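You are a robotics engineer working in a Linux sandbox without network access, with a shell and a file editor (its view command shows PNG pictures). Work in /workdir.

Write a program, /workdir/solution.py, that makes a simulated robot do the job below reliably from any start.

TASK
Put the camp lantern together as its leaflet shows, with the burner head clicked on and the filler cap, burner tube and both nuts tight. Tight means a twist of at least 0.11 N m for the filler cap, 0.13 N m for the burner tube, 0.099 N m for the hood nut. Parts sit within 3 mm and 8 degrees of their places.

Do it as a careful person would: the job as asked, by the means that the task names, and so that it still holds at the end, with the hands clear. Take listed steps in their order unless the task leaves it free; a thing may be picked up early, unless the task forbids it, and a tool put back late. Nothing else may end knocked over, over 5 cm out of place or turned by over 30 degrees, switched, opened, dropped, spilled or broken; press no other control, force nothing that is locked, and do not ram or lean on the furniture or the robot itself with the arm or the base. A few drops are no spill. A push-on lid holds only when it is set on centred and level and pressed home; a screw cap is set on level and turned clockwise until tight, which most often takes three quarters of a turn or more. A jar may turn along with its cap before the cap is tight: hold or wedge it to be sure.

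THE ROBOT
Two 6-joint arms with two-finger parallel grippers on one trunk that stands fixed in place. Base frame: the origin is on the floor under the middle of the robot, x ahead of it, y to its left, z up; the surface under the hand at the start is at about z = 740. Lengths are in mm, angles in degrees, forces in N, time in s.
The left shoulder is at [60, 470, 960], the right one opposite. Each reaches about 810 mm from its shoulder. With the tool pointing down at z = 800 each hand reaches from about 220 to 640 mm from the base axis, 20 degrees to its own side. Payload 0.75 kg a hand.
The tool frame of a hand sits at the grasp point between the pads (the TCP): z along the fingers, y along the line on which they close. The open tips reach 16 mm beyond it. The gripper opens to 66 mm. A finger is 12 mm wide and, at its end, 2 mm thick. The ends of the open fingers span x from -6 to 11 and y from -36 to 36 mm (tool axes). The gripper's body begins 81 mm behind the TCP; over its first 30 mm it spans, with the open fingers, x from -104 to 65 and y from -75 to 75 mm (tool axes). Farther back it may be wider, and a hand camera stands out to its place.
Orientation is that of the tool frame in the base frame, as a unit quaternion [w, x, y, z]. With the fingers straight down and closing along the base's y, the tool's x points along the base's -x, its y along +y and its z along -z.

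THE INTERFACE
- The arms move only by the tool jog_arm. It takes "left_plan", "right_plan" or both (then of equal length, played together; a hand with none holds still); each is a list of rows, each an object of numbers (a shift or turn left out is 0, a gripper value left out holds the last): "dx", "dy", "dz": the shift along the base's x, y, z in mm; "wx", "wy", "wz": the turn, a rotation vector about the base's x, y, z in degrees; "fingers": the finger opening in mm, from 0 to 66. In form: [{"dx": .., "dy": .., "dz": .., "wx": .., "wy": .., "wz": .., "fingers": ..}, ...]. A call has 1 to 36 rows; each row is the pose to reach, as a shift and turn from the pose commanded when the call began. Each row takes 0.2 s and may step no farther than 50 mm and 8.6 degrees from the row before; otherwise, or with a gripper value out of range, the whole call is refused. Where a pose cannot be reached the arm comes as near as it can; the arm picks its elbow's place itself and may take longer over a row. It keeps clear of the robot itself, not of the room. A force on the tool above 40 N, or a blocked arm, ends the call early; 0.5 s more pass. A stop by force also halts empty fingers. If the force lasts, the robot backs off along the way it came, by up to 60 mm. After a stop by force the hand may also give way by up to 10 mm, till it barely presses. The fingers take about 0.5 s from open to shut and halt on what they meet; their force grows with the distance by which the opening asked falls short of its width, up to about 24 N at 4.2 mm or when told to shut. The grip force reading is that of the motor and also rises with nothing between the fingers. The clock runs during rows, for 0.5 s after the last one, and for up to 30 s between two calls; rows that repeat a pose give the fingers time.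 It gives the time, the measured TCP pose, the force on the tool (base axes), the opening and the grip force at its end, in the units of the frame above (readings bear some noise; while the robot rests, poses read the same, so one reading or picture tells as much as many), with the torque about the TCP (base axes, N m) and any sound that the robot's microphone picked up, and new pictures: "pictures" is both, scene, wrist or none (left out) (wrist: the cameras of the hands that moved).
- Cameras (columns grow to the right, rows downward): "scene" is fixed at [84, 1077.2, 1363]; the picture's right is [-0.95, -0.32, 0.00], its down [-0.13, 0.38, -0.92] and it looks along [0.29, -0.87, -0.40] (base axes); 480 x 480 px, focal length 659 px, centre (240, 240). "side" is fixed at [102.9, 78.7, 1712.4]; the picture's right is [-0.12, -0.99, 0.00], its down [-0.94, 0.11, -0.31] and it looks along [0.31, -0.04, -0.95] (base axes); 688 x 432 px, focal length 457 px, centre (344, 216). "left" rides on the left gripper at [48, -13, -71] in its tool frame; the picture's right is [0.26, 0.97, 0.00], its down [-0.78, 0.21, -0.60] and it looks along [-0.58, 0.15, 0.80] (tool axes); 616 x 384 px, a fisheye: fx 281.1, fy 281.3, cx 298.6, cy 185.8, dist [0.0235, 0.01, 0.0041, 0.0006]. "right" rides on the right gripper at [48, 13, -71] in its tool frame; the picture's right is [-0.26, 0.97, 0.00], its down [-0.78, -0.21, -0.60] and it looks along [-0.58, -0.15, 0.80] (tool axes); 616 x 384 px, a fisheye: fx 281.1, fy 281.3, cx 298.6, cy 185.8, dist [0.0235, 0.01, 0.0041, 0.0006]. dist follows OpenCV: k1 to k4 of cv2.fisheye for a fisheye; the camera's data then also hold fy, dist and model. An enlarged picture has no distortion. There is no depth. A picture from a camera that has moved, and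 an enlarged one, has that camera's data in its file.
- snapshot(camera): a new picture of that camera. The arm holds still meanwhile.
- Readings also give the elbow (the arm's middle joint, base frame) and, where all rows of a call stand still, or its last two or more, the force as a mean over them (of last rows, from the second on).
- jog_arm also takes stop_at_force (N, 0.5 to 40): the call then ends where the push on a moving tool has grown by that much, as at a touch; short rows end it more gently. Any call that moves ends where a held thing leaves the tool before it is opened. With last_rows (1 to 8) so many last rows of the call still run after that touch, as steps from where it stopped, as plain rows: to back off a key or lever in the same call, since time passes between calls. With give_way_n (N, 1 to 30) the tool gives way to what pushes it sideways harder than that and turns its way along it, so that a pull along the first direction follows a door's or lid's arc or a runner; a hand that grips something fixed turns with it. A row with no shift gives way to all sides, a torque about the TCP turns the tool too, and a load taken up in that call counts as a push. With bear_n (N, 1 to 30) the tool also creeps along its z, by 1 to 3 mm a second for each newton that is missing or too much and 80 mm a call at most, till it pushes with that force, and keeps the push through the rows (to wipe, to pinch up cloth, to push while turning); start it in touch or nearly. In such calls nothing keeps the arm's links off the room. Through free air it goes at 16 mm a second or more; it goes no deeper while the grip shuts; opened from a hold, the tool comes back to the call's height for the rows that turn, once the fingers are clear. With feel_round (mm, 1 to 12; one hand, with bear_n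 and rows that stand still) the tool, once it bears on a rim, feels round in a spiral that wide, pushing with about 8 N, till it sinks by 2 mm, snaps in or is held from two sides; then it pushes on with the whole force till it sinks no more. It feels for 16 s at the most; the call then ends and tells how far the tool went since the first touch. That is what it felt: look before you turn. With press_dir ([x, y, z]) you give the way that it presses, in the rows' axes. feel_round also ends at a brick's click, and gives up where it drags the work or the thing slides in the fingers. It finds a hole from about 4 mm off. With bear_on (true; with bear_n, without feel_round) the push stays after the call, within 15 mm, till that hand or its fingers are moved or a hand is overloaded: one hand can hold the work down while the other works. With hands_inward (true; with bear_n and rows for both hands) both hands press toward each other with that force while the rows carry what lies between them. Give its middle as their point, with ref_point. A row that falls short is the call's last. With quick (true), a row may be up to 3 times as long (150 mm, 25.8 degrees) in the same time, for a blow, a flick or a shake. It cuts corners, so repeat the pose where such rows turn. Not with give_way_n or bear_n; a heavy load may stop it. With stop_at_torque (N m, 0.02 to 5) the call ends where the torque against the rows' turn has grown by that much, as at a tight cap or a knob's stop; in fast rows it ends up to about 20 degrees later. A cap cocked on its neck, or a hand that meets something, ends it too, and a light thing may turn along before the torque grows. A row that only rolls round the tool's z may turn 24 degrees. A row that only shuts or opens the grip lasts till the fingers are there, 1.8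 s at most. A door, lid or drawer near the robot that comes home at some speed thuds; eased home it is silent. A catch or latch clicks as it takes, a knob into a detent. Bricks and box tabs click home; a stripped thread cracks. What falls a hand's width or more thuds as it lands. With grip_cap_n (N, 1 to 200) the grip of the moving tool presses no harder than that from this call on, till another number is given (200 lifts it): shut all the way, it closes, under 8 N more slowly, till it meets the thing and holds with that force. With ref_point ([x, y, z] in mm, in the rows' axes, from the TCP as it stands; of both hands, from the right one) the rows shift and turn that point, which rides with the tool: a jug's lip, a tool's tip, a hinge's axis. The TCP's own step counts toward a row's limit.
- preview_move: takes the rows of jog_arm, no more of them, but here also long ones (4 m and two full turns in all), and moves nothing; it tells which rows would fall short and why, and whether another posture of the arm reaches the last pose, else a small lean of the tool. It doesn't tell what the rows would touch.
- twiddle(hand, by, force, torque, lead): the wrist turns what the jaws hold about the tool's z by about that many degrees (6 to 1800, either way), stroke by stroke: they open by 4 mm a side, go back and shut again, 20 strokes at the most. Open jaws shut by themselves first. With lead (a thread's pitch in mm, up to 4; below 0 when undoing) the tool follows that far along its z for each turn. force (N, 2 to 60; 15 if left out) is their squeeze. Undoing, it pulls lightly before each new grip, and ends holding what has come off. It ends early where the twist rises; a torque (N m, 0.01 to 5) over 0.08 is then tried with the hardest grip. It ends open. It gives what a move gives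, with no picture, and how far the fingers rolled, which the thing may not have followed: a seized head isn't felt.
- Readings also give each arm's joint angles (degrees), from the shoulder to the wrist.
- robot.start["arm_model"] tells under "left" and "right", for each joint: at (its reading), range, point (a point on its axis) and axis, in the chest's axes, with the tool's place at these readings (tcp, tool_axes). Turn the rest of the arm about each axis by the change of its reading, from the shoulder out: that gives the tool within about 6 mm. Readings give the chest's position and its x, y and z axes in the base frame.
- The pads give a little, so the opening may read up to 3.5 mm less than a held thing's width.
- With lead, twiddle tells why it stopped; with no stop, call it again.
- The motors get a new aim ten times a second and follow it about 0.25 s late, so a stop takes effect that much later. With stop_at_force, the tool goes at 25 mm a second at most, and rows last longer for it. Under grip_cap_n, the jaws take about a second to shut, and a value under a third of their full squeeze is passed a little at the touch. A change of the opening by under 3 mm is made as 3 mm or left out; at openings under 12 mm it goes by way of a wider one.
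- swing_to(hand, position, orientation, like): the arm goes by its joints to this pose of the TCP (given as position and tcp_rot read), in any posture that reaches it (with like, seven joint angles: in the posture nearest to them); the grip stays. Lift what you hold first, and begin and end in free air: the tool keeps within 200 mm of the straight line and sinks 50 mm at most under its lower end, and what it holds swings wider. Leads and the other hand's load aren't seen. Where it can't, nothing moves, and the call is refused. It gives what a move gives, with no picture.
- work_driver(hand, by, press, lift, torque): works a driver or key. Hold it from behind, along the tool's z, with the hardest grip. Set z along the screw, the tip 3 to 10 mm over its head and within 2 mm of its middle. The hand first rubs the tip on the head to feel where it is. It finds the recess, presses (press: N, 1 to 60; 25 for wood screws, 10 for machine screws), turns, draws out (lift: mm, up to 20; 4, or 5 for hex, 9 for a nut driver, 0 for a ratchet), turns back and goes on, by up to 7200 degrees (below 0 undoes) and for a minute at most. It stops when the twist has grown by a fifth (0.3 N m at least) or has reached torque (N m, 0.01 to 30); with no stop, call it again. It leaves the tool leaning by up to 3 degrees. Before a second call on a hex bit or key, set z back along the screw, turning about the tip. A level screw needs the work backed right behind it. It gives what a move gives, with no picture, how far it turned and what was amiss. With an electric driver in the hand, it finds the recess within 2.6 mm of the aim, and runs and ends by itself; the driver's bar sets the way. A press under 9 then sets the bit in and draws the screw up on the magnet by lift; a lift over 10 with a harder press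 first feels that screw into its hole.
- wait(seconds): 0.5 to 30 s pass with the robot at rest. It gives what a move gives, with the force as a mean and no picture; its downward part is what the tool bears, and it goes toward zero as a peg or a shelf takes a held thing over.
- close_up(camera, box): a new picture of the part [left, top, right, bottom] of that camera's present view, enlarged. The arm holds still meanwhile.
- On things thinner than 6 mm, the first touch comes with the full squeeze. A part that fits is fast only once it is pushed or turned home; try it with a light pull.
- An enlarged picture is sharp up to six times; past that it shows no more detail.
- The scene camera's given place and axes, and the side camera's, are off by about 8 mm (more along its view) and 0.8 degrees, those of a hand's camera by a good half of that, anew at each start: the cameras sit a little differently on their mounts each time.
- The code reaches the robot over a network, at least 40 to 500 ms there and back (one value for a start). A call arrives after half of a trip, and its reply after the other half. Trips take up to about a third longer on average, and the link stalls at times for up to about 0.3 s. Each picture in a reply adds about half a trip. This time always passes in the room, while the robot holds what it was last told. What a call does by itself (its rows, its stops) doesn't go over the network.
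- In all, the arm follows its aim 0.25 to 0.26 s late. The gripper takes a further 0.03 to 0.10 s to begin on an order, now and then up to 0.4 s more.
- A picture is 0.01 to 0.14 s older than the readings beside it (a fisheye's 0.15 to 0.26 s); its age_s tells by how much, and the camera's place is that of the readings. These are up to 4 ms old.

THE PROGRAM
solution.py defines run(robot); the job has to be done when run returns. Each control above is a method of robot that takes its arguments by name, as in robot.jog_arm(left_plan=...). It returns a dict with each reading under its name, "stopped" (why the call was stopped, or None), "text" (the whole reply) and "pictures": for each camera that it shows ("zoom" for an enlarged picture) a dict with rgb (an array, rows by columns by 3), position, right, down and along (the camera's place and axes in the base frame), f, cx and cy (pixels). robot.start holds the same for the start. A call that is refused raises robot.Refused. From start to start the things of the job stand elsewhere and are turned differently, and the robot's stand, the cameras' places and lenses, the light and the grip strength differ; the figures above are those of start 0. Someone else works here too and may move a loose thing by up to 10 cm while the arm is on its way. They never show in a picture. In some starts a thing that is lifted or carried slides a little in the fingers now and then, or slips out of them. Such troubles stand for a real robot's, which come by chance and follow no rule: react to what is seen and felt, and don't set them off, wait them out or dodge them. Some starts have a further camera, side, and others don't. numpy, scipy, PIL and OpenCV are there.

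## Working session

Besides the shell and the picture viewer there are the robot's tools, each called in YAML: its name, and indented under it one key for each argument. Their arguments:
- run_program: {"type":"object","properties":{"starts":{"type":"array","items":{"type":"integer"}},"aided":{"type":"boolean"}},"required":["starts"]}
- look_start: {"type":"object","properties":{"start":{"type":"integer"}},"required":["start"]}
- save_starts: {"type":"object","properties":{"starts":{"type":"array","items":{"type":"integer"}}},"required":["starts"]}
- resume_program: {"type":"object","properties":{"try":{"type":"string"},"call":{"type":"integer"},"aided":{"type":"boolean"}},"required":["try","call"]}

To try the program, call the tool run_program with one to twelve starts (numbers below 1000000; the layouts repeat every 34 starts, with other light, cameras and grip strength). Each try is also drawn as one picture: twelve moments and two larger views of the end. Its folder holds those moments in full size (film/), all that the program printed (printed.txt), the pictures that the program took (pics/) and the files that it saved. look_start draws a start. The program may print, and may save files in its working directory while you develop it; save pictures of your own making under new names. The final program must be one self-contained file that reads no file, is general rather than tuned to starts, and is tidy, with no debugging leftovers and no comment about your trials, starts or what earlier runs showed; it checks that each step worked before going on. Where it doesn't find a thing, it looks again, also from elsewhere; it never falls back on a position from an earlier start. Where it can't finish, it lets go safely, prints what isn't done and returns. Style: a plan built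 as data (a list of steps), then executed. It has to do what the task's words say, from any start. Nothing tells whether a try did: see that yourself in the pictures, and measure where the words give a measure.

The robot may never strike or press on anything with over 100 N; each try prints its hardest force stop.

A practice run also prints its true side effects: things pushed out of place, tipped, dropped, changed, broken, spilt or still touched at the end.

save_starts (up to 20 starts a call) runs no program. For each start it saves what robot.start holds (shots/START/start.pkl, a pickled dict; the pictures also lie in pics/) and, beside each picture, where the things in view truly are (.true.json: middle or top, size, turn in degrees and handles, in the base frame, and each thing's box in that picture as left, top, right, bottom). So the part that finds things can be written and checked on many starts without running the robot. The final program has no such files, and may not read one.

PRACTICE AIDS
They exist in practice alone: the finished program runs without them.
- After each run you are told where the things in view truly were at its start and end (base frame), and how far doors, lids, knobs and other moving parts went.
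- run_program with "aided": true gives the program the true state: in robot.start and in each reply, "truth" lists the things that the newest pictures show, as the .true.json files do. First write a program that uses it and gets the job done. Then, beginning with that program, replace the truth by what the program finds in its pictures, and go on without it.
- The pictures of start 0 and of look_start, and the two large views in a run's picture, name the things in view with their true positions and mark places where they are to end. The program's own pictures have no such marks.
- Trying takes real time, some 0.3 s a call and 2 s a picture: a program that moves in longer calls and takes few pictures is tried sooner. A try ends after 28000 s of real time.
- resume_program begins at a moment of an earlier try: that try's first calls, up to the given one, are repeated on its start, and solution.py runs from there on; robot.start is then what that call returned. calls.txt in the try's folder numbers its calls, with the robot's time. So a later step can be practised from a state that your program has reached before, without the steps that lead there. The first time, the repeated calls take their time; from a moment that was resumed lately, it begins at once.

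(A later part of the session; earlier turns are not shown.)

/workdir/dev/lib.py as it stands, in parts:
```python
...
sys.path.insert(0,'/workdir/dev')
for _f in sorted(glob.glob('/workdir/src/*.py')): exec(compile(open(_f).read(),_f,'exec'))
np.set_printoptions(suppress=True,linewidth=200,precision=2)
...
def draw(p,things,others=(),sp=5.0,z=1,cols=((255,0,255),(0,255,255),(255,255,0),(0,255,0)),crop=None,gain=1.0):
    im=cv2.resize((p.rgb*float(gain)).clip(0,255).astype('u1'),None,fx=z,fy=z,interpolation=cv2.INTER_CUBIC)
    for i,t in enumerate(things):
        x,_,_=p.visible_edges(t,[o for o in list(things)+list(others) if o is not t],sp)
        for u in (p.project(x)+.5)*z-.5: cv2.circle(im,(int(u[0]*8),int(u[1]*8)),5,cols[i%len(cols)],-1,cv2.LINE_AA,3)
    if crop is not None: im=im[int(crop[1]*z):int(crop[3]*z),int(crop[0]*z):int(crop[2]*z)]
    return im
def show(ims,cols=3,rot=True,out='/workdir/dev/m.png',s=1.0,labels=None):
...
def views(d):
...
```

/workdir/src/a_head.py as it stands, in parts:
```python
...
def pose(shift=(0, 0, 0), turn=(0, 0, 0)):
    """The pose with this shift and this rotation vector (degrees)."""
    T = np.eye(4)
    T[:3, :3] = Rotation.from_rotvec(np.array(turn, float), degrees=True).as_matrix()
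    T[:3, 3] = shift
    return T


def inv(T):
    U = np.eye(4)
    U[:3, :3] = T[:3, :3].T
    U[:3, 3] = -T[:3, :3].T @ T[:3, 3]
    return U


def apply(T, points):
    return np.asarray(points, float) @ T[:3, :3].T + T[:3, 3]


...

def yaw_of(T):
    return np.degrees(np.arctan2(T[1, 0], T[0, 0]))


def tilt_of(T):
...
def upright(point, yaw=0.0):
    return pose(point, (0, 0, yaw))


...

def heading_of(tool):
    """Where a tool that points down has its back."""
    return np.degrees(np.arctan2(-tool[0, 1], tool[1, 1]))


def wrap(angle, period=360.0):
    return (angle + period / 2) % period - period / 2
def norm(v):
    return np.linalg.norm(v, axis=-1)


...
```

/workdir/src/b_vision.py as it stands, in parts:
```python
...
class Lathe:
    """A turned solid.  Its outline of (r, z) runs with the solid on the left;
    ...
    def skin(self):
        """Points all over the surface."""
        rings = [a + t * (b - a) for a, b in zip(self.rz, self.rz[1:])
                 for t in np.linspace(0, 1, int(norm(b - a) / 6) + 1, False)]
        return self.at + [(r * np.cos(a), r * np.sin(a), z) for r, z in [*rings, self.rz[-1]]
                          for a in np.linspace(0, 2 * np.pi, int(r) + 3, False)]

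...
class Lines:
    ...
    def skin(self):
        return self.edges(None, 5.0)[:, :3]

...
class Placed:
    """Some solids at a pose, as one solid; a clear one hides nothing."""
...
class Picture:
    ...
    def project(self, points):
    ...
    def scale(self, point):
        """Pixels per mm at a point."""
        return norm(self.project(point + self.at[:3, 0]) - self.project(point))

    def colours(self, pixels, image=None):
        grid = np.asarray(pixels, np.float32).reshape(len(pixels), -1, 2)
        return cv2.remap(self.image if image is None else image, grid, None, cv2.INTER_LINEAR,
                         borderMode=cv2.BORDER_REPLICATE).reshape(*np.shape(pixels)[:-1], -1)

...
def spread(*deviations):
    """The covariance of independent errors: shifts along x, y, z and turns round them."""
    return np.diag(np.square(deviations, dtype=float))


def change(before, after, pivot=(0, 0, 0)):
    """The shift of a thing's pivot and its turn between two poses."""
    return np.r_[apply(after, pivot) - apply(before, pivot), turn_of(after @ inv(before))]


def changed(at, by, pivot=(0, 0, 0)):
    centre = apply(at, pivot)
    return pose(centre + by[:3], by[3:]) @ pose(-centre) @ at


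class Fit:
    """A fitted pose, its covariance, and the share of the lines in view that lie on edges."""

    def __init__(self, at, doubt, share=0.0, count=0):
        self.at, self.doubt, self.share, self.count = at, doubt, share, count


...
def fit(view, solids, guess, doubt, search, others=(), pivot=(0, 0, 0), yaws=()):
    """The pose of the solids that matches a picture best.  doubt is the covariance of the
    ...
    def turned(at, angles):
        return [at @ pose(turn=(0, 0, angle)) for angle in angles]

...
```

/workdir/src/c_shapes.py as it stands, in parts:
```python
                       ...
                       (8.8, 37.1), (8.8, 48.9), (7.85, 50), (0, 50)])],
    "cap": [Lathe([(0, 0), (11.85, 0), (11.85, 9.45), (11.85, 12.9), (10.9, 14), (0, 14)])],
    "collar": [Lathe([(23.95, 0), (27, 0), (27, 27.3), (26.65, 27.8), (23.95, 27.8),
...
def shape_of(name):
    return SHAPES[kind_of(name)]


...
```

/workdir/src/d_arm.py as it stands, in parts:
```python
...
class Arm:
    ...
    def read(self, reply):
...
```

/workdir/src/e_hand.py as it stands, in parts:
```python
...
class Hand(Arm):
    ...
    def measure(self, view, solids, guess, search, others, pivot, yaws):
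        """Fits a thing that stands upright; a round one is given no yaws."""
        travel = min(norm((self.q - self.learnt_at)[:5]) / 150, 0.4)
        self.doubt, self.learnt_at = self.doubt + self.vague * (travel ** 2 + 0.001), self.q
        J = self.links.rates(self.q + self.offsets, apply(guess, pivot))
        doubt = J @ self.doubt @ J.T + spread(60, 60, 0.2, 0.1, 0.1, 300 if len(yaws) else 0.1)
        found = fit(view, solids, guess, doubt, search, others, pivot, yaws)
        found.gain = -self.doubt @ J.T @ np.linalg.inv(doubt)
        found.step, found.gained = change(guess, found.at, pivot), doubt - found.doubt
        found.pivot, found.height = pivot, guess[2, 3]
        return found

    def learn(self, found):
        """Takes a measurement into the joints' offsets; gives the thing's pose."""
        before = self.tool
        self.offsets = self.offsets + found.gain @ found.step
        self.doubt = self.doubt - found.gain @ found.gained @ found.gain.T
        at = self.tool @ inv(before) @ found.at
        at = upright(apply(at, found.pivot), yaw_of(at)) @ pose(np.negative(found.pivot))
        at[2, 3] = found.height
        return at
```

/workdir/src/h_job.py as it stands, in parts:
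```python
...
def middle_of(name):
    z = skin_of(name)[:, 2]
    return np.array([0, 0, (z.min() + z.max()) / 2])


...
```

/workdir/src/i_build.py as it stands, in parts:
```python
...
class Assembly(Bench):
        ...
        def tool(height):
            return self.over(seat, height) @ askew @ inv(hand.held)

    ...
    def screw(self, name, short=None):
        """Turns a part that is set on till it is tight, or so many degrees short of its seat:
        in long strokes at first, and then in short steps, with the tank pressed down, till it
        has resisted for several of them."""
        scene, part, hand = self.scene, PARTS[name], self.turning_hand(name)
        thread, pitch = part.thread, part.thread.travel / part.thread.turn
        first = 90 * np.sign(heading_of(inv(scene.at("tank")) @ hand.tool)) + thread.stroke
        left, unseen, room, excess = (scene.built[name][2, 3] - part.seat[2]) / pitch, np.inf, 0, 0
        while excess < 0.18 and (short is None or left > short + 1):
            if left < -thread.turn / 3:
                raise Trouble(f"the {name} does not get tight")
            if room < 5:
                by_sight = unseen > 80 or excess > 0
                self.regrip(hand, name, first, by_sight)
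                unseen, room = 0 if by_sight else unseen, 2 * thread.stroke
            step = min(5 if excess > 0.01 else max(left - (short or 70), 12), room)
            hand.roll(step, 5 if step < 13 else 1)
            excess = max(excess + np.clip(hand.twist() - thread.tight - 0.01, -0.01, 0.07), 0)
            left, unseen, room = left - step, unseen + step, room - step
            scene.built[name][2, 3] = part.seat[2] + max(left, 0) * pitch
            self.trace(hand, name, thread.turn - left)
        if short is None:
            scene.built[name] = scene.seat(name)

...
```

run_program:
  starts: [122,123,124,125,126,127,128,129]
  aided: true

```text
start 122: the program ran to its end; ended at 706 s after 425 calls; force stops 0; side effects: none; picture: runs/039_start122/film.png
truly, at the start (base frame, mm): pump plunger middle [374.0, 217.0, 770.0], turned -63.0 degrees; slotted collar middle [613.0, 192.0, 754.0], turned -84.0 degrees; lantern frame middle [338.0, -15.0, 782.0], turned -97.0 degrees; hard mantle middle [620.0, 122.0, 754.0], turned -71.0 degrees; glass globe middle [502.0, -227.0, 774.0], turned -70.0 degrees; lantern hood middle [611.0, -157.0, 748.0], turned -96.0 degrees; filler cap middle [401.0, 166.0, 774.0], turned -63.0 degrees; burner tube middle [427.0, 114.0, 781.0], turned -63.0 degrees; burner head middle [495.0, 149.0, 774.0], turned -63.0 degrees; hood nut middle [442.0, 252.0, 777.0], turned -63.0 degrees; hood nut middle [468.0, 201.0, 777.0], turned -63.0 degrees; drilled parts block middle [434.0, 183.0, 757.0], turned -63.0 degrees; lantern tank middle [523.0, 0.0, 789.0], turned -90.0 degrees; friction plate middle [460.0, -438.0, 754.0], turned -76.0 degrees
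truly, at the end (base frame, mm): pump plunger middle [369.0, 188.0, 792.0], turned -73.0 degrees; slotted collar middle [466.0, 54.0, 754.0], turned -110.0 degrees; lantern frame middle [297.0, -83.0, 782.0], turned -114.0 degrees; hard mantle middle [423.0, 36.0, 754.0], turned -98.0 degrees; glass globe middle [408.0, -4.0, 770.0], turned -101.0 degrees; lantern hood middle [479.0, -28.0, 748.0], turned -104.0 degrees; filler cap middle [363.0, 92.0, 747.0], turned -94.0 degrees; burner tube middle [428.0, 116.0, 781.0], turned -62.0 degrees; burner head middle [496.0, 150.0, 774.0], turned -63.0 degrees; hood nut middle [373.0, 117.0, 750.0], turned -120.0 degrees; hood nut middle [336.0, -31.0, 748.0], turned 5.0 degrees; friction plate middle [460.0, -438.0, 754.0], turned -76.0 degrees; long plate rest middle [460.0, -510.0, 746.0], turned -90.0 degrees; drilled parts block middle [434.0, 183.0, 757.0], turned -62.0 degrees; friction plate middle [460.0, -582.0, 754.0], turned -90.0 degrees; friction plate middle [605.0, -438.0, 754.0], turned -62.0 degrees

start 123: the program ran to its end; ended at 765 s after 411 calls; force stops 0; side effects: none; picture: runs/039_start123/film.png
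truly, at the start (base frame, mm): pump plunger middle [511.0, 297.0, 770.0], turned -92.0 degrees; slotted collar middle [711.0, 246.0, 754.0], turned -87.0 degrees; lantern frame middle [440.0, -88.0, 782.0], turned -111.0 degrees; hard mantle middle [666.0, 184.0, 754.0], turned -110.0 degrees; glass globe middle [596.0, -250.0, 774.0], turned -91.0 degrees; lantern hood middle [614.0, -104.0, 748.0], turned -73.0 degrees; filler cap middle [509.0, 239.0, 774.0], turned -92.0 degrees; burner tube middle [507.0, 181.0, 781.0], turned -92.0 degrees; burner head middle [583.0, 178.0, 774.0], turned -92.0 degrees; hood nut middle [587.0, 294.0, 777.0], turned -92.0 degrees; hood nut middle [585.0, 236.0, 777.0], turned -92.0 degrees; lantern tank middle [573.0, 50.0, 789.0], turned -90.0 degrees; drilled parts block middle [547.0, 237.0, 757.0], turned -92.0 degrees
truly, at the end (base frame, mm): pump plunger middle [421.0, 337.0, 748.0], turned -109.0 degrees; slotted collar middle [636.0, 180.0, 766.0], turned -122.0 degrees; lantern frame middle [444.0, -87.0, 782.0], turned -118.0 degrees; hard mantle middle [758.0, 194.0, 752.0], turned -90.0 degrees; glass globe middle [460.0, 45.0, 769.0], turned 3.0 degrees; lantern hood middle [573.0, -53.0, 748.0], turned -80.0 degrees; filler cap middle [315.0, 15.0, 799.0], turned 22.0 degrees; burner tube middle [379.0, 71.0, 749.0], turned 84.0 degrees; burner head middle [551.0, 128.0, 747.0], turned 91.0 degrees; hood nut middle [466.0, 167.0, 748.0], turned -93.0 degrees; hood nut middle [582.0, 237.0, 777.0], turned -93.0 degrees; friction plate middle [510.0, -388.0, 754.0], turned -76.0 degrees; long plate rest middle [510.0, -460.0, 746.0], turned -90.0 degrees; friction plate middle [510.0, -532.0, 754.0], turned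 -90.0 degrees; drilled parts block middle [544.0, 238.0, 757.0], turned -92.0 degrees; lantern tank middle [284.0, 44.0, 789.0], turned -112.0 degrees

start 124: the program ran to its end; ended at 625 s after 381 calls; force stops 0; side effects: none; picture: runs/039_start124/film.png
truly, at the start (base frame, mm): pump plunger middle [406.0, 304.0, 770.0], turned -89.0 degrees; slotted collar middle [628.0, 247.0, 754.0], turned -96.0 degrees; lantern frame middle [366.0, -59.0, 782.0], turned -75.0 degrees; hard mantle middle [560.0, 218.0, 754.0], turned -87.0 degrees; glass globe middle [496.0, -169.0, 774.0], turned -108.0 degrees; lantern hood middle [611.0, -110.0, 748.0], turned -83.0 degrees; filler cap middle [407.0, 246.0, 774.0], turned -89.0 degrees; burner tube middle [408.0, 188.0, 781.0], turned -89.0 degrees; burner head middle [484.0, 190.0, 774.0], turned -89.0 degrees; hood nut middle [482.0, 306.0, 777.0], turned -89.0 degrees; hood nut middle [483.0, 248.0, 777.0], turned -89.0 degrees; lantern tank middle [523.0, 50.0, 789.0], turned -90.0 degrees; drilled parts block middle [445.0, 247.0, 757.0], turned -89.0 degrees
truly, at the end (base frame, mm): pump plunger middle [405.0, 295.0, 792.0], turned -91.0 degrees; slotted collar middle [560.0, 164.0, 754.0], turned -108.0 degrees; lantern frame middle [366.0, -59.0, 782.0], turned -75.0 degrees; hard mantle middle [388.0, 54.0, 753.0], turned -70.0 degrees; glass globe middle [384.0, 9.0, 776.0], turned -75.0 degrees; lantern hood middle [611.0, -111.0, 748.0], turned -83.0 degrees; filler cap middle [410.0, 238.0, 774.0], turned -90.0 degrees; burner tube middle [350.0, 178.0, 749.0], turned -169.0 degrees; burner head middle [483.0, 191.0, 774.0], turned -89.0 degrees; hood nut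 middle [433.0, 197.0, 777.0], turned -128.0 degrees; hood nut middle [452.0, 170.0, 777.0], turned -111.0 degrees; friction plate middle [460.0, -388.0, 754.0], turned -76.0 degrees; drilled parts block middle [444.0, 247.0, 757.0], turned -88.0 degrees; long plate rest middle [460.0, -460.0, 746.0], turned -90.0 degrees; friction plate middle [460.0, -532.0, 754.0], turned -90.0 degrees; lantern tank middle [296.0, 48.0, 789.0], turned -110.0 degrees

start 125: the program ran to its end; ended at 627 s after 379 calls; force stops 0; side effects: none; picture: runs/039_start125/film.png
truly, at the start (base frame, mm): pump plunger middle [482.0, 226.0, 770.0], turned -89.0 degrees; slotted collar middle [668.0, 239.0, 754.0], turned -80.0 degrees; lantern frame middle [480.0, -137.0, 782.0], turned -71.0 degrees; hard mantle middle [668.0, 116.0, 754.0], turned -68.0 degrees; glass globe middle [591.0, -295.0, 774.0], turned -62.0 degrees; lantern hood middle [621.0, -148.0, 748.0], turned -96.0 degrees; filler cap middle [483.0, 168.0, 774.0], turned -89.0 degrees; burner tube middle [484.0, 110.0, 781.0], turned -89.0 degrees; burner head middle [560.0, 112.0, 774.0], turned -89.0 degrees; hood nut middle [558.0, 228.0, 777.0], turned -89.0 degrees; hood nut middle [559.0, 170.0, 777.0], turned -89.0 degrees; lantern tank middle [523.0, 0.0, 789.0], turned -90.0 degrees; friction plate middle [460.0, -438.0, 754.0], turned -76.0 degrees; drilled parts block middle [521.0, 169.0, 757.0], turned -89.0 degrees
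truly, at the end (base frame, mm): pump plunger middle [365.0, 102.0, 748.0], turned -51.0 degrees; slotted collar middle [700.0, 36.0, 767.0], turned 178.0 degrees; lantern frame middle [393.0, -21.0, 782.0], turned -98.0 degrees; hard mantle middle [600.0, 163.0, 752.0], turned -73.0 degrees; glass globe middle [459.0, -62.0, 774.0], turned -38.0 degrees; lantern hood middle [599.0, -109.0, 748.0], turned -99.0 degrees; filler cap middle [481.0, 166.0, 774.0], turned -91.0 degrees; burner tube middle [482.0, 110.0, 781.0], turned -88.0 degrees; burner head middle [376.0, 39.0, 747.0], turned -102.0 degrees; hood nut middle [557.0, 228.0, 777.0], turned -89.0 degrees; hood nut middle [501.0, 109.0, 777.0], turned -110.0 degrees; friction plate middle [460.0, -438.0, 754.0], turned -76.0 degrees; long plate rest middle [460.0, -510.0, 746.0], turned -90.0 degrees; friction plate middle [460.0, -582.0, 754.0], turned -90.0 degrees; lantern tank middle [298.0, 48.0, 789.0], turned -109.0 degrees; drilled parts block middle [520.0, 169.0, 757.0], turned -89.0 degrees

start 126: the program ran to its end; ended at 584 s after 405 calls; force stops 1, the hardest at 56 N; side effects: none; picture: runs/039_start126/film.png
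truly, at the start (base frame, mm): pump plunger middle [300.0, 184.0, 770.0], turned -85.0 degrees; slotted collar middle [503.0, 320.0, 754.0], turned -74.0 degrees; lantern frame middle [418.0, -111.0, 782.0], turned -103.0 degrees; hard mantle middle [525.0, 194.0, 754.0], turned -102.0 degrees; glass globe middle [530.0, -259.0, 774.0], turned -103.0 degrees; lantern hood middle [555.0, -116.0, 748.0], turned -84.0 degrees; filler cap middle [305.0, 126.0, 774.0], turned -85.0 degrees; burner tube middle [310.0, 68.0, 781.0], turned -85.0 degrees; burner head middle [386.0, 75.0, 774.0], turned -85.0 degrees; hood nut middle [375.0, 191.0, 777.0], turned -85.0 degrees; hood nut middle [381.0, 133.0, 777.0], turned -85.0 degrees; drilled parts block middle [343.0, 129.0, 757.0], turned -85.0 degrees; lantern tank middle [523.0, 50.0, 789.0], turned -90.0 degrees; friction plate middle [460.0, -388.0, 754.0], turned -76.0 degrees
truly, at the end (base frame, mm): pump plunger middle [378.0, 169.0, 775.0], turned -116.0 degrees; slotted collar middle [498.0, 198.0, 806.0], turned -113.0 degrees; lantern frame middle [588.0, 37.0, 760.0], turned -152.0 degrees; hard mantle middle [362.0, 364.0, 752.0], turned -140.0 degrees; glass globe middle [530.0, -259.0, 774.0], turned -103.0 degrees; lantern hood middle [555.0, -116.0, 748.0], turned -84.0 degrees; filler cap middle [457.0, 136.0, 747.0], turned -52.0 degrees; burner tube middle [397.0, 108.0, 781.0], turned -110.0 degrees; burner head middle [433.0, 189.0, 748.0], turned -157.0 degrees; hood nut middle [376.0, 189.0, 777.0], turned -85.0 degrees; hood nut middle [422.0, 126.0, 750.0], turned -102.0 degrees; friction plate middle [460.0, -388.0, 754.0], turned -76.0 degrees; long plate rest middle [460.0, -460.0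, 746.0], turned -90.0 degrees; friction plate middle [460.0, -532.0, 754.0], turned -90.0 degrees; drilled parts block middle [343.0, 128.0, 757.0], turned -85.0 degrees; lantern tank middle [492.0, 199.0, 789.0], turned -110.0 degrees

start 127: the program ran to its end; ended at 914 s after 457 calls; force stops 0; side effects: none; picture: runs/039_start127/film.png
truly, at the start (base frame, mm): pump plunger middle [357.0, 220.0, 770.0], turned -86.0 degrees; slotted collar middle [654.0, 301.0, 754.0], turned -104.0 degrees; lantern frame middle [440.0, -76.0, 782.0], turned -93.0 degrees; hard mantle middle [620.0, 186.0, 754.0], turned -97.0 degrees; glass globe middle [470.0, -214.0, 774.0], turned -68.0 degrees; lantern hood middle [661.0, -150.0, 748.0], turned -112.0 degrees; filler cap middle [362.0, 162.0, 774.0], turned -86.0 degrees; burner tube middle [366.0, 104.0, 781.0], turned -86.0 degrees; burner head middle [442.0, 109.0, 774.0], turned -86.0 degrees; hood nut middle [433.0, 225.0, 777.0], turned -86.0 degrees; hood nut middle [437.0, 167.0, 777.0], turned -86.0 degrees; drilled parts block middle [399.0, 165.0, 757.0], turned -86.0 degrees; lantern tank middle [573.0, 50.0, 789.0], turned -90.0 degrees; friction plate middle [510.0, -388.0, 754.0], turned -76.0 degrees
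truly, at the end (base frame, mm): pump plunger middle [335.0, 72.0, 748.0], turned -90.0 degrees; slotted collar middle [514.0, 115.0, 754.0], turned -122.0 degrees; lantern frame middle [341.0, -110.0, 782.0], turned -111.0 degrees; hard mantle middle [474.0, 61.0, 754.0], turned -113.0 degrees; glass globe middle [362.0, -173.0, 769.0], turned -50.0 degrees; lantern hood middle [418.0, 4.0, 748.0], turned -94.0 degrees; filler cap middle [280.0, -29.0, 804.0], turned -157.0 degrees; burner tube middle [565.0, -111.0, 749.0], turned -27.0 degrees; burner head middle [330.0, 25.0, 799.0], turned -95.0 degrees; hood nut middle [372.0, 69.0, 748.0], turned 80.0 degrees; hood nut middle [426.0, 131.0, 777.0], turned -97.0 degrees; friction plate middle [510.0, -388.0, 754.0], turned -76.0 degrees; drilled parts block middle [399.0, 164.0, 757.0], turned -86.0 degrees; long plate rest middle [510.0, -460.0, 746.0], turned -90.0 degrees; friction plate middle [510.0, -532.0, 754.0], turned -90.0 degrees; lantern tank middle [287.0, 12.0, 789.0], turned -109.0 degrees

start 128: the program ran to its end; ended at 597 s after 391 calls; force stops 0; side effects: lantern plunger on the floor; picture: runs/039_start128/film.png
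truly, at the start (base frame, mm): pump plunger middle [330.0, 153.0, 770.0], turned -88.0 degrees; slotted collar middle [549.0, 122.0, 754.0], turned -107.0 degrees; lantern frame middle [464.0, -145.0, 782.0], turned -69.0 degrees; hard mantle middle [552.0, 190.0, 754.0], turned -100.0 degrees; glass globe middle [510.0, -303.0, 774.0], turned -60.0 degrees; lantern hood middle [604.0, -133.0, 748.0], turned -89.0 degrees; filler cap middle [333.0, 95.0, 774.0], turned -88.0 degrees; burner tube middle [335.0, 38.0, 781.0], turned -88.0 degrees; burner head middle [411.0, 40.0, 774.0], turned -88.0 degrees; hood nut middle [406.0, 156.0, 777.0], turned -88.0 degrees; hood nut middle [409.0, 98.0, 777.0], turned -88.0 degrees; drilled parts block middle [371.0, 97.0, 757.0], turned -88.0 degrees; lantern tank middle [523.0, 0.0, 789.0], turned -90.0 degrees; friction plate middle [460.0, -438.0, 754.0], turned -76.0 degrees
truly, at the end (base frame, mm): pump plunger middle [693.0, 294.0, 8.0], turned 87.0 degrees; slotted collar middle [513.0, 185.0, 767.0], turned -166.0 degrees; lantern frame middle [464.0, -145.0, 782.0], turned -69.0 degrees; hard mantle middle [624.0, 188.0, 752.0], turned -89.0 degrees; glass globe middle [510.0, -303.0, 774.0], turned -60.0 degrees; lantern hood middle [604.0, -133.0, 748.0], turned -89.0 degrees; filler cap middle [372.0, 55.0, 774.0], turned -90.0 degrees; burner tube middle [336.0, 36.0, 781.0], turned -88.0 degrees; burner head middle [420.0, 46.0, 774.0], turned -79.0 degrees; hood nut middle [477.0, 225.0, 800.0], turned -39.0 degrees; hood nut middle [420.0, 115.0, 775.0], turned -38.0 degrees; friction plate middle [460.0, -438.0, 754.0], turned -76.0 degrees; lantern tank middle [463.0, 260.0, 789.0], turned -110.0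 degrees; long plate rest middle [460.0, -510.0, 746.0], turned -90.0 degrees; friction plate middle [460.0, -582.0, 754.0], turned -90.0 degrees; drilled parts block middle [371.0, 97.0, 757.0], turned -88.0 degrees

start 129: the program ran to its end; ended at 613 s after 400 calls; force stops 0; side effects: none; picture: runs/039_start129/film.png
truly, at the start (base frame, mm): pump plunger middle [350.0, 282.0, 770.0], turned -92.0 degrees; slotted collar middle [585.0, 303.0, 754.0], turned -111.0 degrees; lantern frame middle [417.0, -82.0, 782.0], turned -101.0 degrees; hard mantle middle [607.0, 153.0, 754.0], turned -103.0 degrees; glass globe middle [465.0, -203.0, 774.0], turned -100.0 degrees; lantern hood middle [581.0, -180.0, 748.0], turned -118.0 degrees; filler cap middle [348.0, 224.0, 774.0], turned -92.0 degrees; burner tube middle [346.0, 166.0, 781.0], turned -92.0 degrees; burner head middle [422.0, 164.0, 774.0], turned -92.0 degrees; hood nut middle [426.0, 280.0, 777.0], turned -92.0 degrees; hood nut middle [424.0, 222.0, 777.0], turned -92.0 degrees; drilled parts block middle [386.0, 223.0, 757.0], turned -92.0 degrees; lantern tank middle [523.0, 50.0, 789.0], turned -90.0 degrees; friction plate middle [460.0, -388.0, 754.0], turned -76.0 degrees
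truly, at the end (base frame, mm): pump plunger middle [353.0, 227.0, 792.0], turned -108.0 degrees; slotted collar middle [583.0, 304.0, 754.0], turned -111.0 degrees; lantern frame middle [419.0, -82.0, 782.0], turned -100.0 degrees; hard mantle middle [605.0, 154.0, 754.0], turned -104.0 degrees; glass globe middle [412.0, -85.0, 782.0], turned -101.0 degrees; lantern hood middle [478.0, -56.0, 754.0], turned -113.0 degrees; filler cap middle [348.0, 163.0, 791.0], turned -117.0 degrees; burner tube middle [347.0, 167.0, 781.0], turned -92.0 degrees; burner head middle [425.0, 161.0, 774.0], turned -93.0 degrees; hood nut middle [430.0, 298.0, 775.0], turned -4.0 degrees; hood nut middle [405.0, 127.0, 750.0], turned 40.0 degrees; friction plate middle [460.0, -388.0, 754.0], turned -76.0 degrees; drilled parts block middle [387.0, 223.0, 757.0], turned -92.0 degrees; long plate rest middle [460.0, -460.0, 746.0], turned -90.0 degrees; friction plate middle [460.0, -532.0, 754.0], turned -90.0 degrees; lantern tank middle [293.0, 48.0, 789.0], turned -110.0 degrees
```

```bash
cd /workdir; cat > dev/d1.py <<'EOF'
from lib import *
from collections import defaultdict
D=defaultdict(list)
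for s in range(122,130):
    V=views(f'039_start{s}'); seen={}
    for v in V:
        if v.tag=='wide':
            for t in v.truth:
                if 'plate' in t['name']: continue
                seen[(t['name'],tuple(np.round(np.array(t['centre'])/12)))]=t
    for (n,_),t in seen.items(): D[n].append((round(t['centre'][2]-740),t.get('tilt')))
    print(s,sum(v.tag=='zoom' for v in V),[l.split('TROUBLE')[1].strip()[:60] for l in open(f'/workdir/runs/039_start{s}/out.txt') if 'TROUBLE' in l or 'Error' in l])
for n in D: print(n,sorted(D[n],key=lambda x:(x[1] or 0,x[0])))
EOF
cd dev; python3 d1.py
```

```text
122 20 ["head Trouble('the fingers closed to 25 mm on the head')"]
123 19 ["mantle Lost('mantle')"]
124 19 ["frame Lost('frame')"]
125 16 []
126 22 ["nut 1 Trouble('stopped in row 2 (left hand): the force on th"]
127 20 []
128 19 ["cap Lost('cap')", "mantle Lost('mantle')"]
129 22 ["tube Lost('tube')"]
pump plunger [(52, 0), (52, 0), (52, 0), (-732, 84), (8, 84), (8, 84), (8, 84), (35, 84)]
slotted collar [(14, 0), (14, 0), (14, 0), (14, 0), (66, 0), (26, 32), (27, 90), (27, 90)]
lantern frame [(42, 0), (42, 0), (42, 0), (42, 0), (42, 0), (42, 0), (42, 0), (20, 116)]
hard mantle [(14, 0), (14, 0), (14, 0), (12, 90), (12, 90), (12, 90), (12, 90), (13, 117)]
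glass globe [(34, 0), (34, 0), (34, 0), (36, 3), (42, 12), (30, 87), (29, 90), (29, 90)]
lantern hood [(8, 0), (8, 0), (8, 0), (8, 0), (8, 0), (8, 0), (8, 0), (14, 7)]
filler cap [(7, 0), (34, 0), (34, 0), (34, 0), (64, 0), (51, 30), (7, 180), (59, 180)]
burner tube [(41, 0), (41, 0), (41, 0), (41, 0), (41, 0), (9, 90), (9, 90), (9, 90)]
burner head [(7, 0), (34, 0), (34, 0), (34, 0), (34, 0), (59, 0), (8, 169), (7, 180)]
hood nut [(10, 0), (10, 0), (37, 0), (37, 0), (37, 0), (37, 0), (37, 0), (37, 0), (37, 0), (60, 82), (8, 90), (8, 90), (8, 90), (35, 90), (35, 90), (10, 180)]
drilled parts block [(17, 0), (17, 0), (17, 0), (17, 0), (17, 0), (17, 0), (17, 0), (17, 0)]
lantern tank [(49, 0), (49, 0), (49, 0), (49, 0), (49, 0), (49, 0), (49, 0), (49, 0)]
lantern leaflet [(133, 0), (133, 0), (133, 0), (133, 0), (133, 0), (133, 0), (133, 0), (133, 0)]
```

```bash
cd /workdir/dev; cat > d2.py <<'EOF'
from lib import *
ims=[];L=[];seen=set()
for s in range(122,130):
    for k,v in enumerate(views(f'039_start{s}')):
        if v.tag=='zoom' and (v.thing.get('tilt') or 0)>60:
            t=v.thing; key=(s,t['name'],round(t['centre'][0]/9))
            if key in seen and t['tilt']<150: continue
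            seen.add(key)
            c=v.project(np.array(t['centre'],float)); r=int(v.scale(np.array(t['centre'],float))*(max(t['size'])/2+12))
            im=cv2.getRectSubPix(v.rgb,(2*r,2*r),(float(c[0]),float(c[1])))
            ims.append(cv2.resize(im,(256,256),interpolation=cv2.INTER_CUBIC)); L.append(f"{s}.{k} {t['name'].split()[-1]} {t['tilt']}")
show(ims,7,labels=L)
EOF
python3 d2.py
```

```text
(no output)
```

View /workdir/dev/m.png

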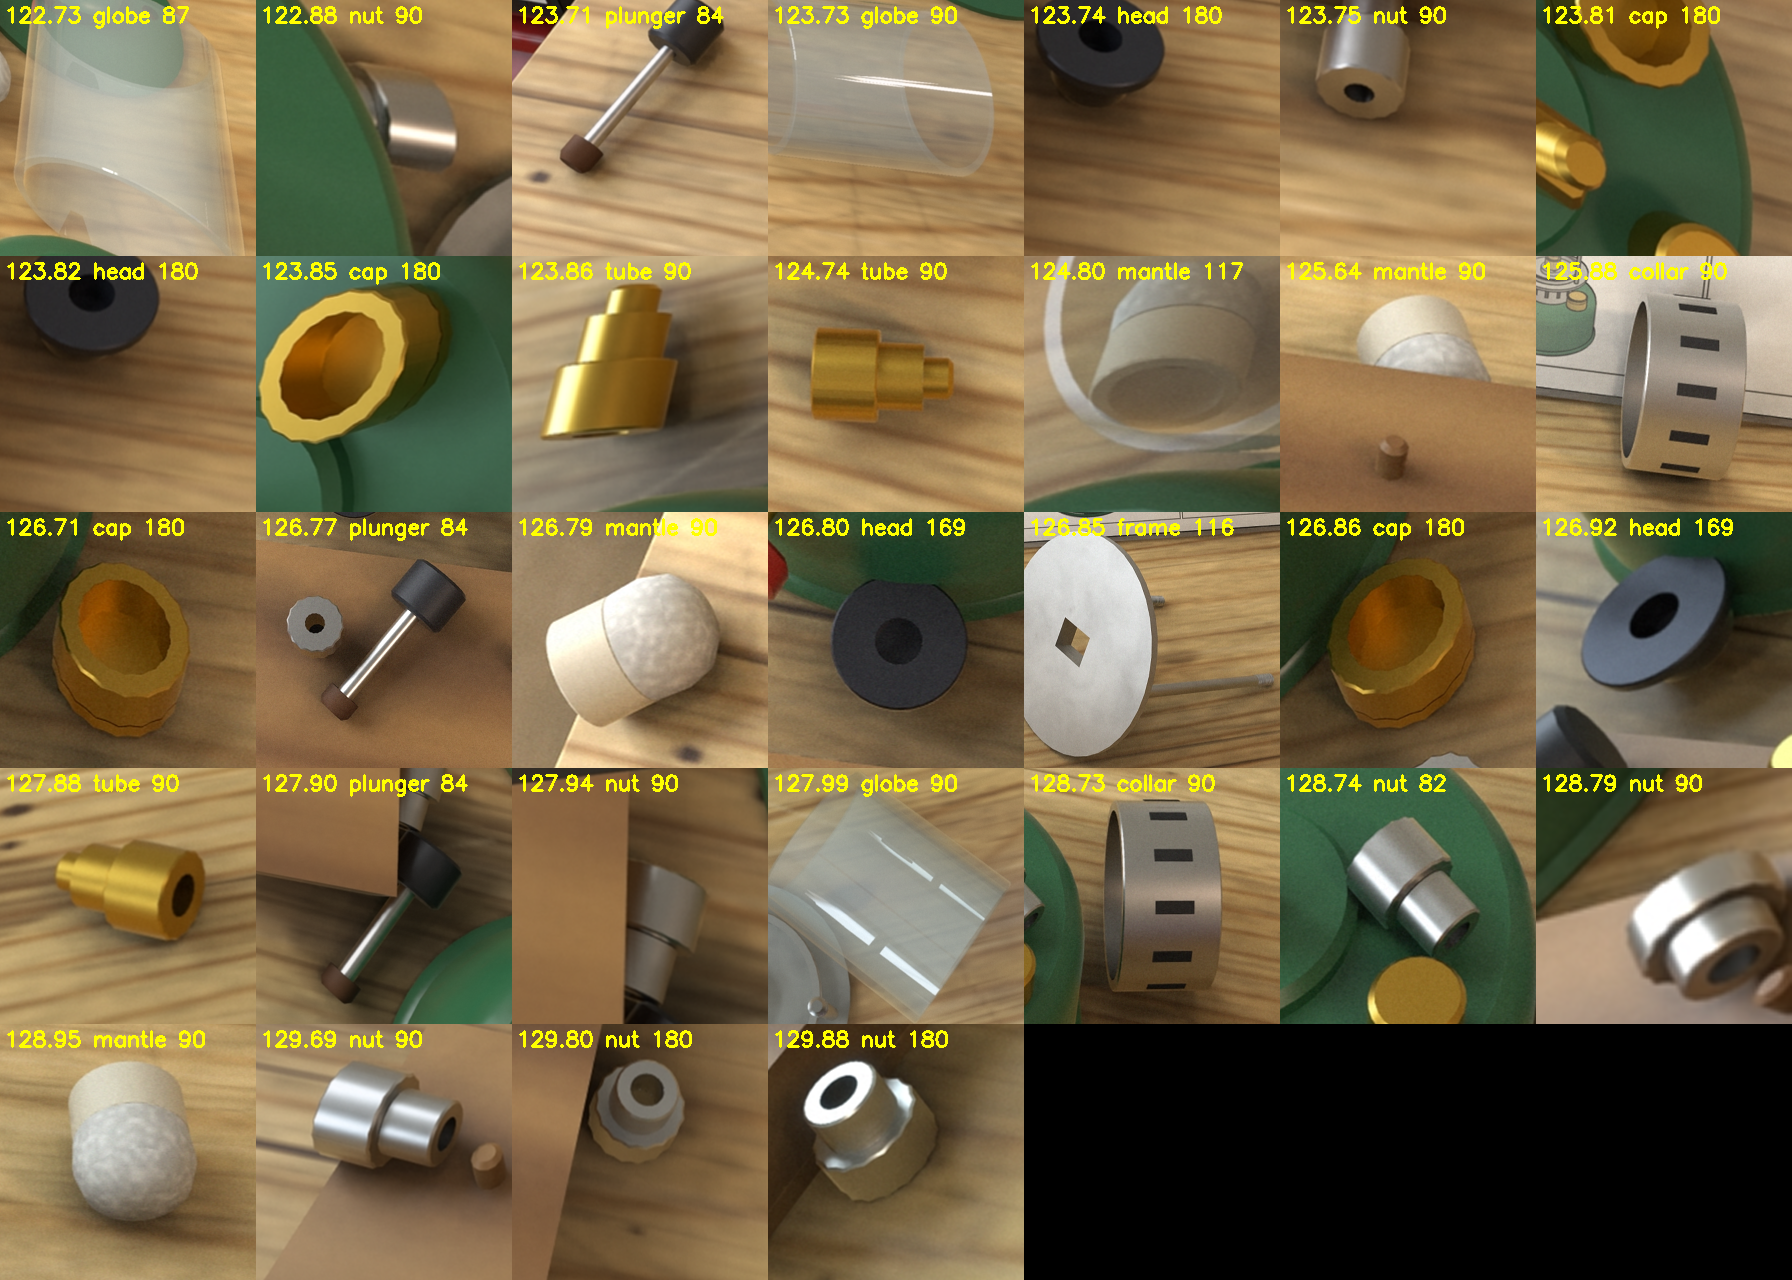

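```bash
cd /workdir/dev; cat > d3.py <<'EOF'
from lib import *
V=[v for v in views('039_start127') if v.tag=='wide']
show([v.rgb for v in V[:6]]+[v.rgb for v in views('039_start125') if v.tag=='wide'][:6],3,s=1.0)
EOF
python3 d3.py
```

```text
(no output)
```

View /workdir/dev/m.png

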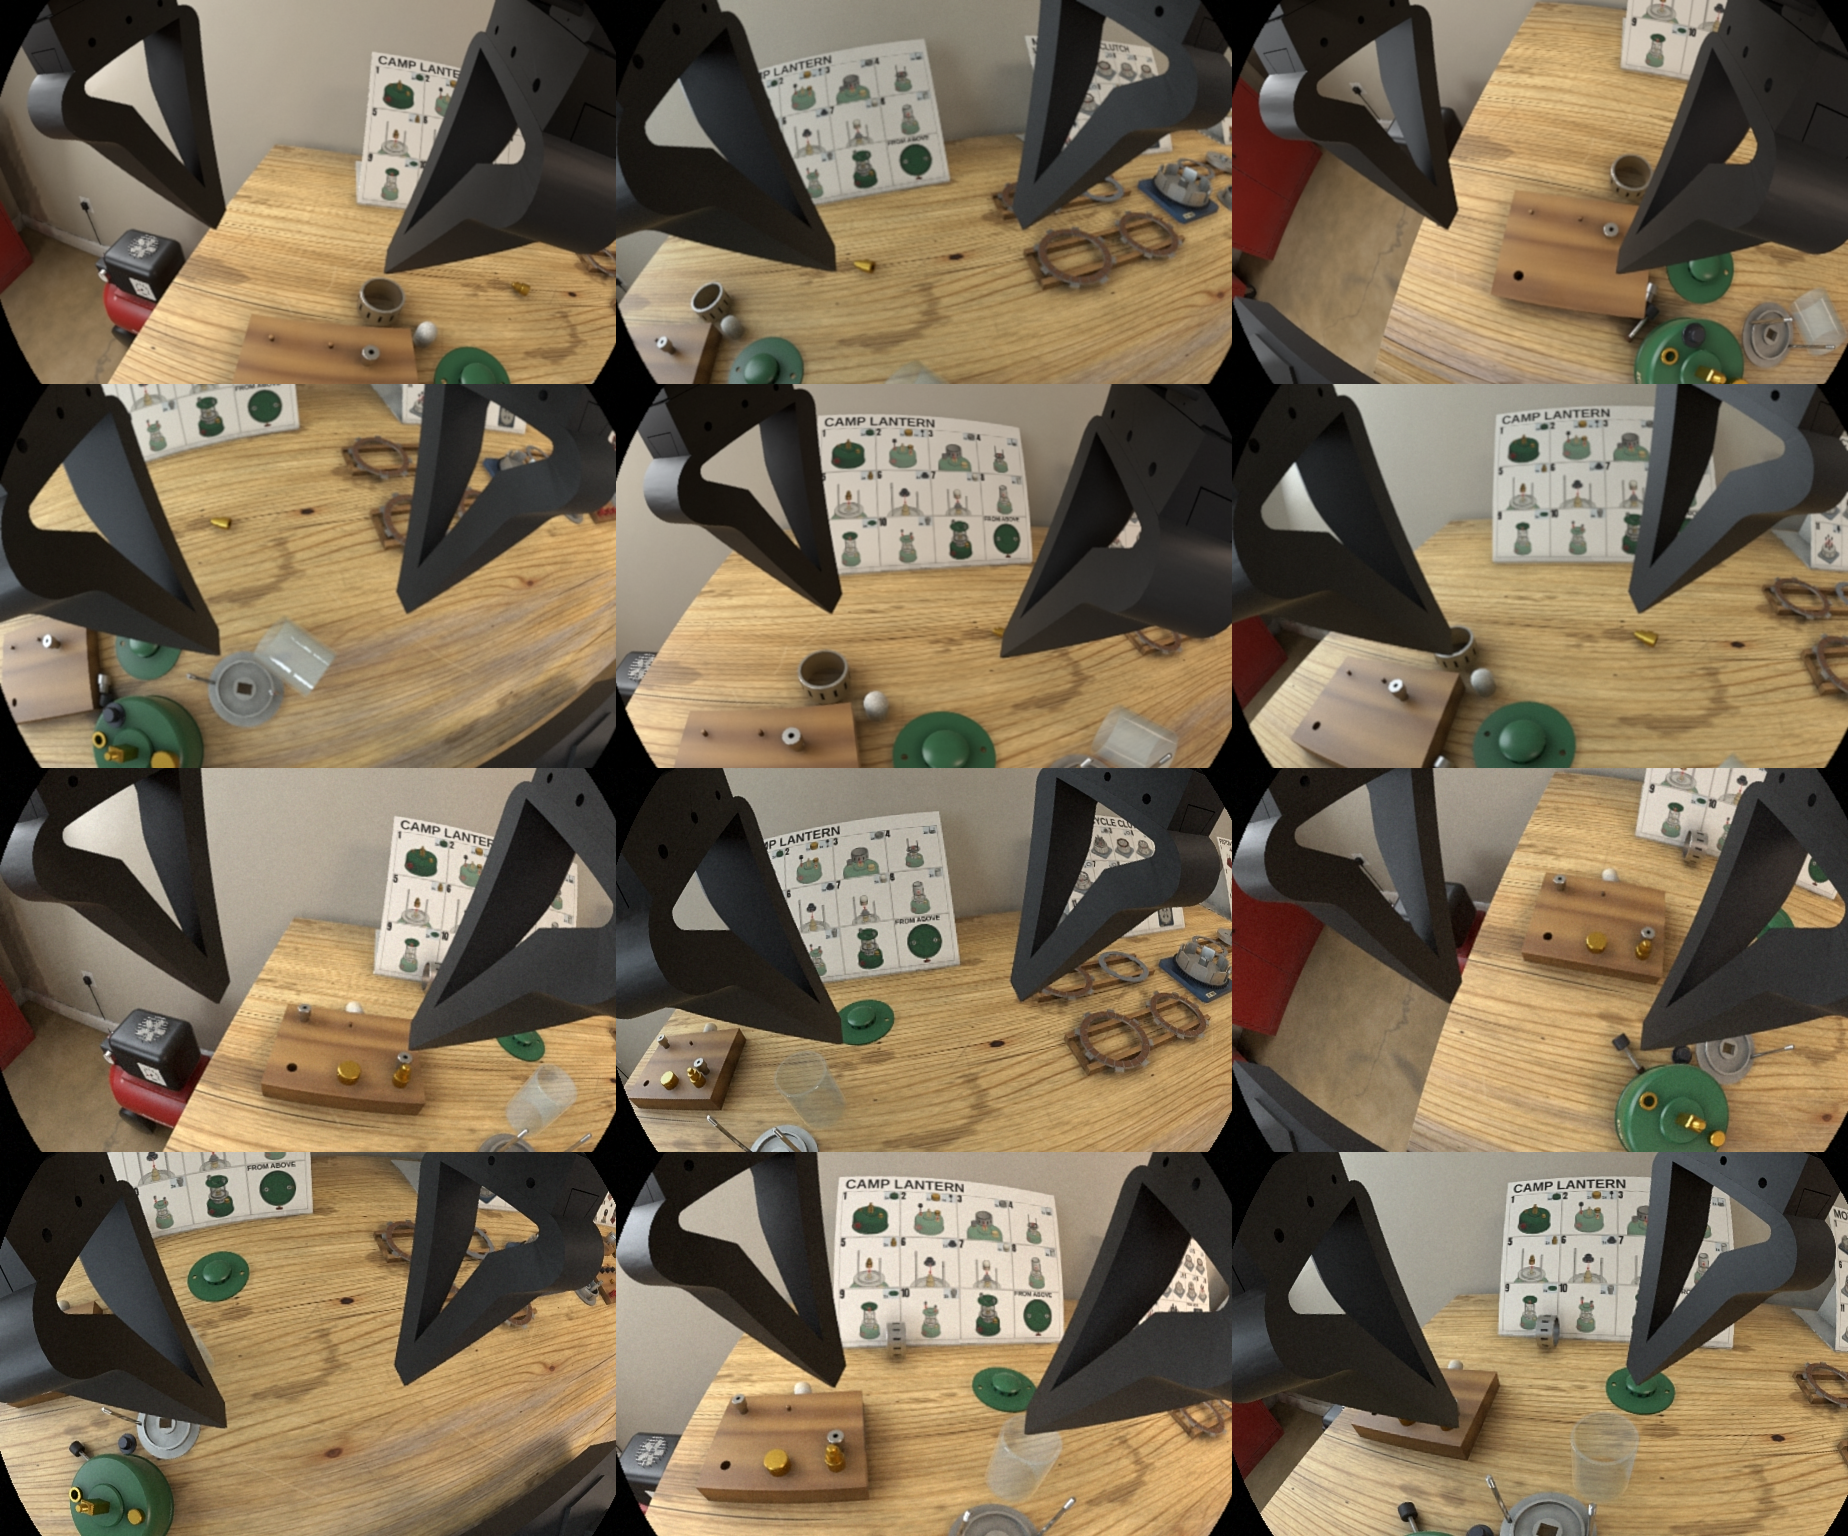

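```bash
cd /workdir; cp -r src /tmp/src_038; grep -n -e 'yaw_of' -e 'heading_of' src/*.py | wc -l; python3 - <<'EOF'
import re
def sub(f,a,b,n=1):
    p='/workdir/src/'+f; s=open(p).read(); assert s.count(a)>=1,(f,a); open(p,'w').write(s.replace(a,b) if n==0 else s.replace(a,b,n))
sub('a_head.py','''def yaw_of(T):
    return np.degrees(np.arctan2(T[1, 0], T[0, 0]))
''','''def yaw_of(T):
    """Of a thing that stands, or that is tipped about its own y."""
    return np.degrees(np.arctan2(-T[0, 1], T[1, 1]))
''')
sub('a_head.py','''def heading_of(tool):
    """Where a tool that points down has its back."""
    return np.degrees(np.arctan2(-tool[0, 1], tool[1, 1]))


''','')
sub('g_scene.py','heading_of','yaw_of',0); sub('i_build.py','heading_of','yaw_of',0)
sub('b_vision.py','''        return [at @ pose(turn=(0, 0, angle)) for angle in angles]''','''        return [changed(at, (0, 0, 0, 0, 0, angle), pivot) for angle in angles]''')
sub('b_vision.py','''class Fit:''','''def settled(at, model, pivot):
    """The pose nearest to at that has the tilt and the height of the model."""
    shift = change(model, at, pivot)[:2]
    return changed(model, (*shift, 0, 0, 0, yaw_of(at) - yaw_of(model)), pivot)


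class Fit:''')
sub('e_hand.py','''        found.pivot, found.height = pivot, guess[2, 3]''','''        found.pivot, found.guess = pivot, guess''')
sub('e_hand.py','''        at = self.tool @ inv(before) @ found.at
        at = upright(apply(at, found.pivot), yaw_of(at)) @ pose(np.negative(found.pivot))
        at[2, 3] = found.height
        return at
''','''        return settled(self.tool @ inv(before) @ found.at, found.guess, found.pivot)
''')
# undersides
sub('c_shapes.py','"cap": [Lathe([(0, 0), (11.85, 0),','"cap": [Lathe([(0, 10), (8.5, 10), (8.5, 0), (11.85, 0),')
EOF
cat > dev/d4.py <<'EOF'
from lib import *
# measure the bores of fallen parts
def middle(name): return middle_of(name)
def resting(name, point, yaw=0.0, tilt=0.0):
    tipped = pose(turn=(0, tilt, 0))
    shift = -apply(tipped, middle_of(name)); shift[2] = -apply(tipped, Placed(shape_of(name)).skin())[:, 2].min()
    return upright(point, yaw) @ pose(shift) @ tipped
ims=[]
for s,k,name,tilt in [(126,71,'cap',180),(123,85,'cap',180),(126,80,'head',180),(123,74,'head',180),(127,88,'tube',90),(129,69,'nut 1',90),(129,88,'nut 1',180),(124,80,'mantle',90)]:
    v=views(f'039_start{s}')[k]; c=np.array(v.thing['centre'],float)
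    g=resting(name,(*c[:2],740),0,tilt); g[2,3]+=c[2]-apply(g,middle_of(name))[2]
    f=fit(v,shape_of(name),g,spread(8,8,6,8,8,300 if tilt==90 else .1),20,(),middle_of(name),np.arange(-180,180,15) if tilt==90 else ())
    # radial profile of the foot's plane
    r=np.arange(1,14,.1); a=np.linspace(0,6.28,90)
    P=np.stack([r[:,None]*np.cos(a),r[:,None]*np.sin(a),0*r[:,None]*a],-1)
    col=v.colours(v.project(apply(f.at,P))); gr=np.median(norm(col[2:]-col[:-2]),1)
    pk=[i for i in range(1,len(gr)-1) if gr[i]>=gr[i-1] and gr[i]>gr[i+1] and gr[i]>.25*gr.max()]
    print(s,k,name,'%.2f'%f.share,[(round(r[i+1],1),round(gr[i])) for i in pk])
    ims.append(draw(v,[Placed(shape_of(name),f.at)]))
show(ims,4,s=.7)
EOF
cd dev; python3 d4.py
```

```text
13
126 71 cap 0.81 [(np.float64(2.4), 5), (np.float64(8.5), 12), (np.float64(11.9), 17)]
123 85 cap 0.88 [(np.float64(8.4), 68), (np.float64(11.8), 38)]
126 80 head 0.86 [(np.float64(4.6), 22), (np.float64(12.9), 21), (np.float64(13.3), 25)]
123 74 head 0.73 [(np.float64(4.3), 20), (np.float64(13.1), 16)]
127 88 tube 0.82 [(np.float64(3.9), 13), (np.float64(4.3), 16), (np.float64(8.8), 9), (np.float64(9.1), 8)]
129 69 nut 1 0.77 [(np.float64(2.8), 23), (np.float64(5.2), 13)]
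129 88 nut 1 0.81 [(np.float64(2.6), 44), (np.float64(2.9), 78), (np.float64(5.0), 22), (np.float64(5.5), 50)]
124 80 mantle 0.43 [(np.float64(1.2), 1), (np.float64(1.6), 1), (np.float64(2.0), 1), (np.float64(2.5), 1), (np.float64(2.8), 1), (np.float64(3.2), 1), (np.float64(3.7), 1), (np.float64(3.9), 1), (np.float64(4.1), 1), (np.float64(4.3), 1), (np.float64(4.6), 1), (np.float64(4.9), 1), (np.float64(5.1), 1), (np.float64(5.4), 1), (np.float64(5.6), 1), (np.float64(6.1), 1), (np.float64(6.5), 1), (np.float64(7.0), 1), (np.float64(7.4), 1), (np.float64(7.7), 1), (np.float64(7.9), 1), (np.float64(8.4), 1), (np.float64(9.0), 1), (np.float64(9.2), 1), (np.float64(9.5), 1), (np.float64(9.9), 1), (np.float64(10.2), 1), (np.float64(10.8), 1), (np.float64(11.2), 1), (np.float64(11.7), 1), (np.float64(11.9), 1), (np.float64(12.1), 1), (np.float64(12.3), 1), (np.float64(12.7), 1), (np.float64(13.0), 1), (np.float64(13.6), 1)]
```

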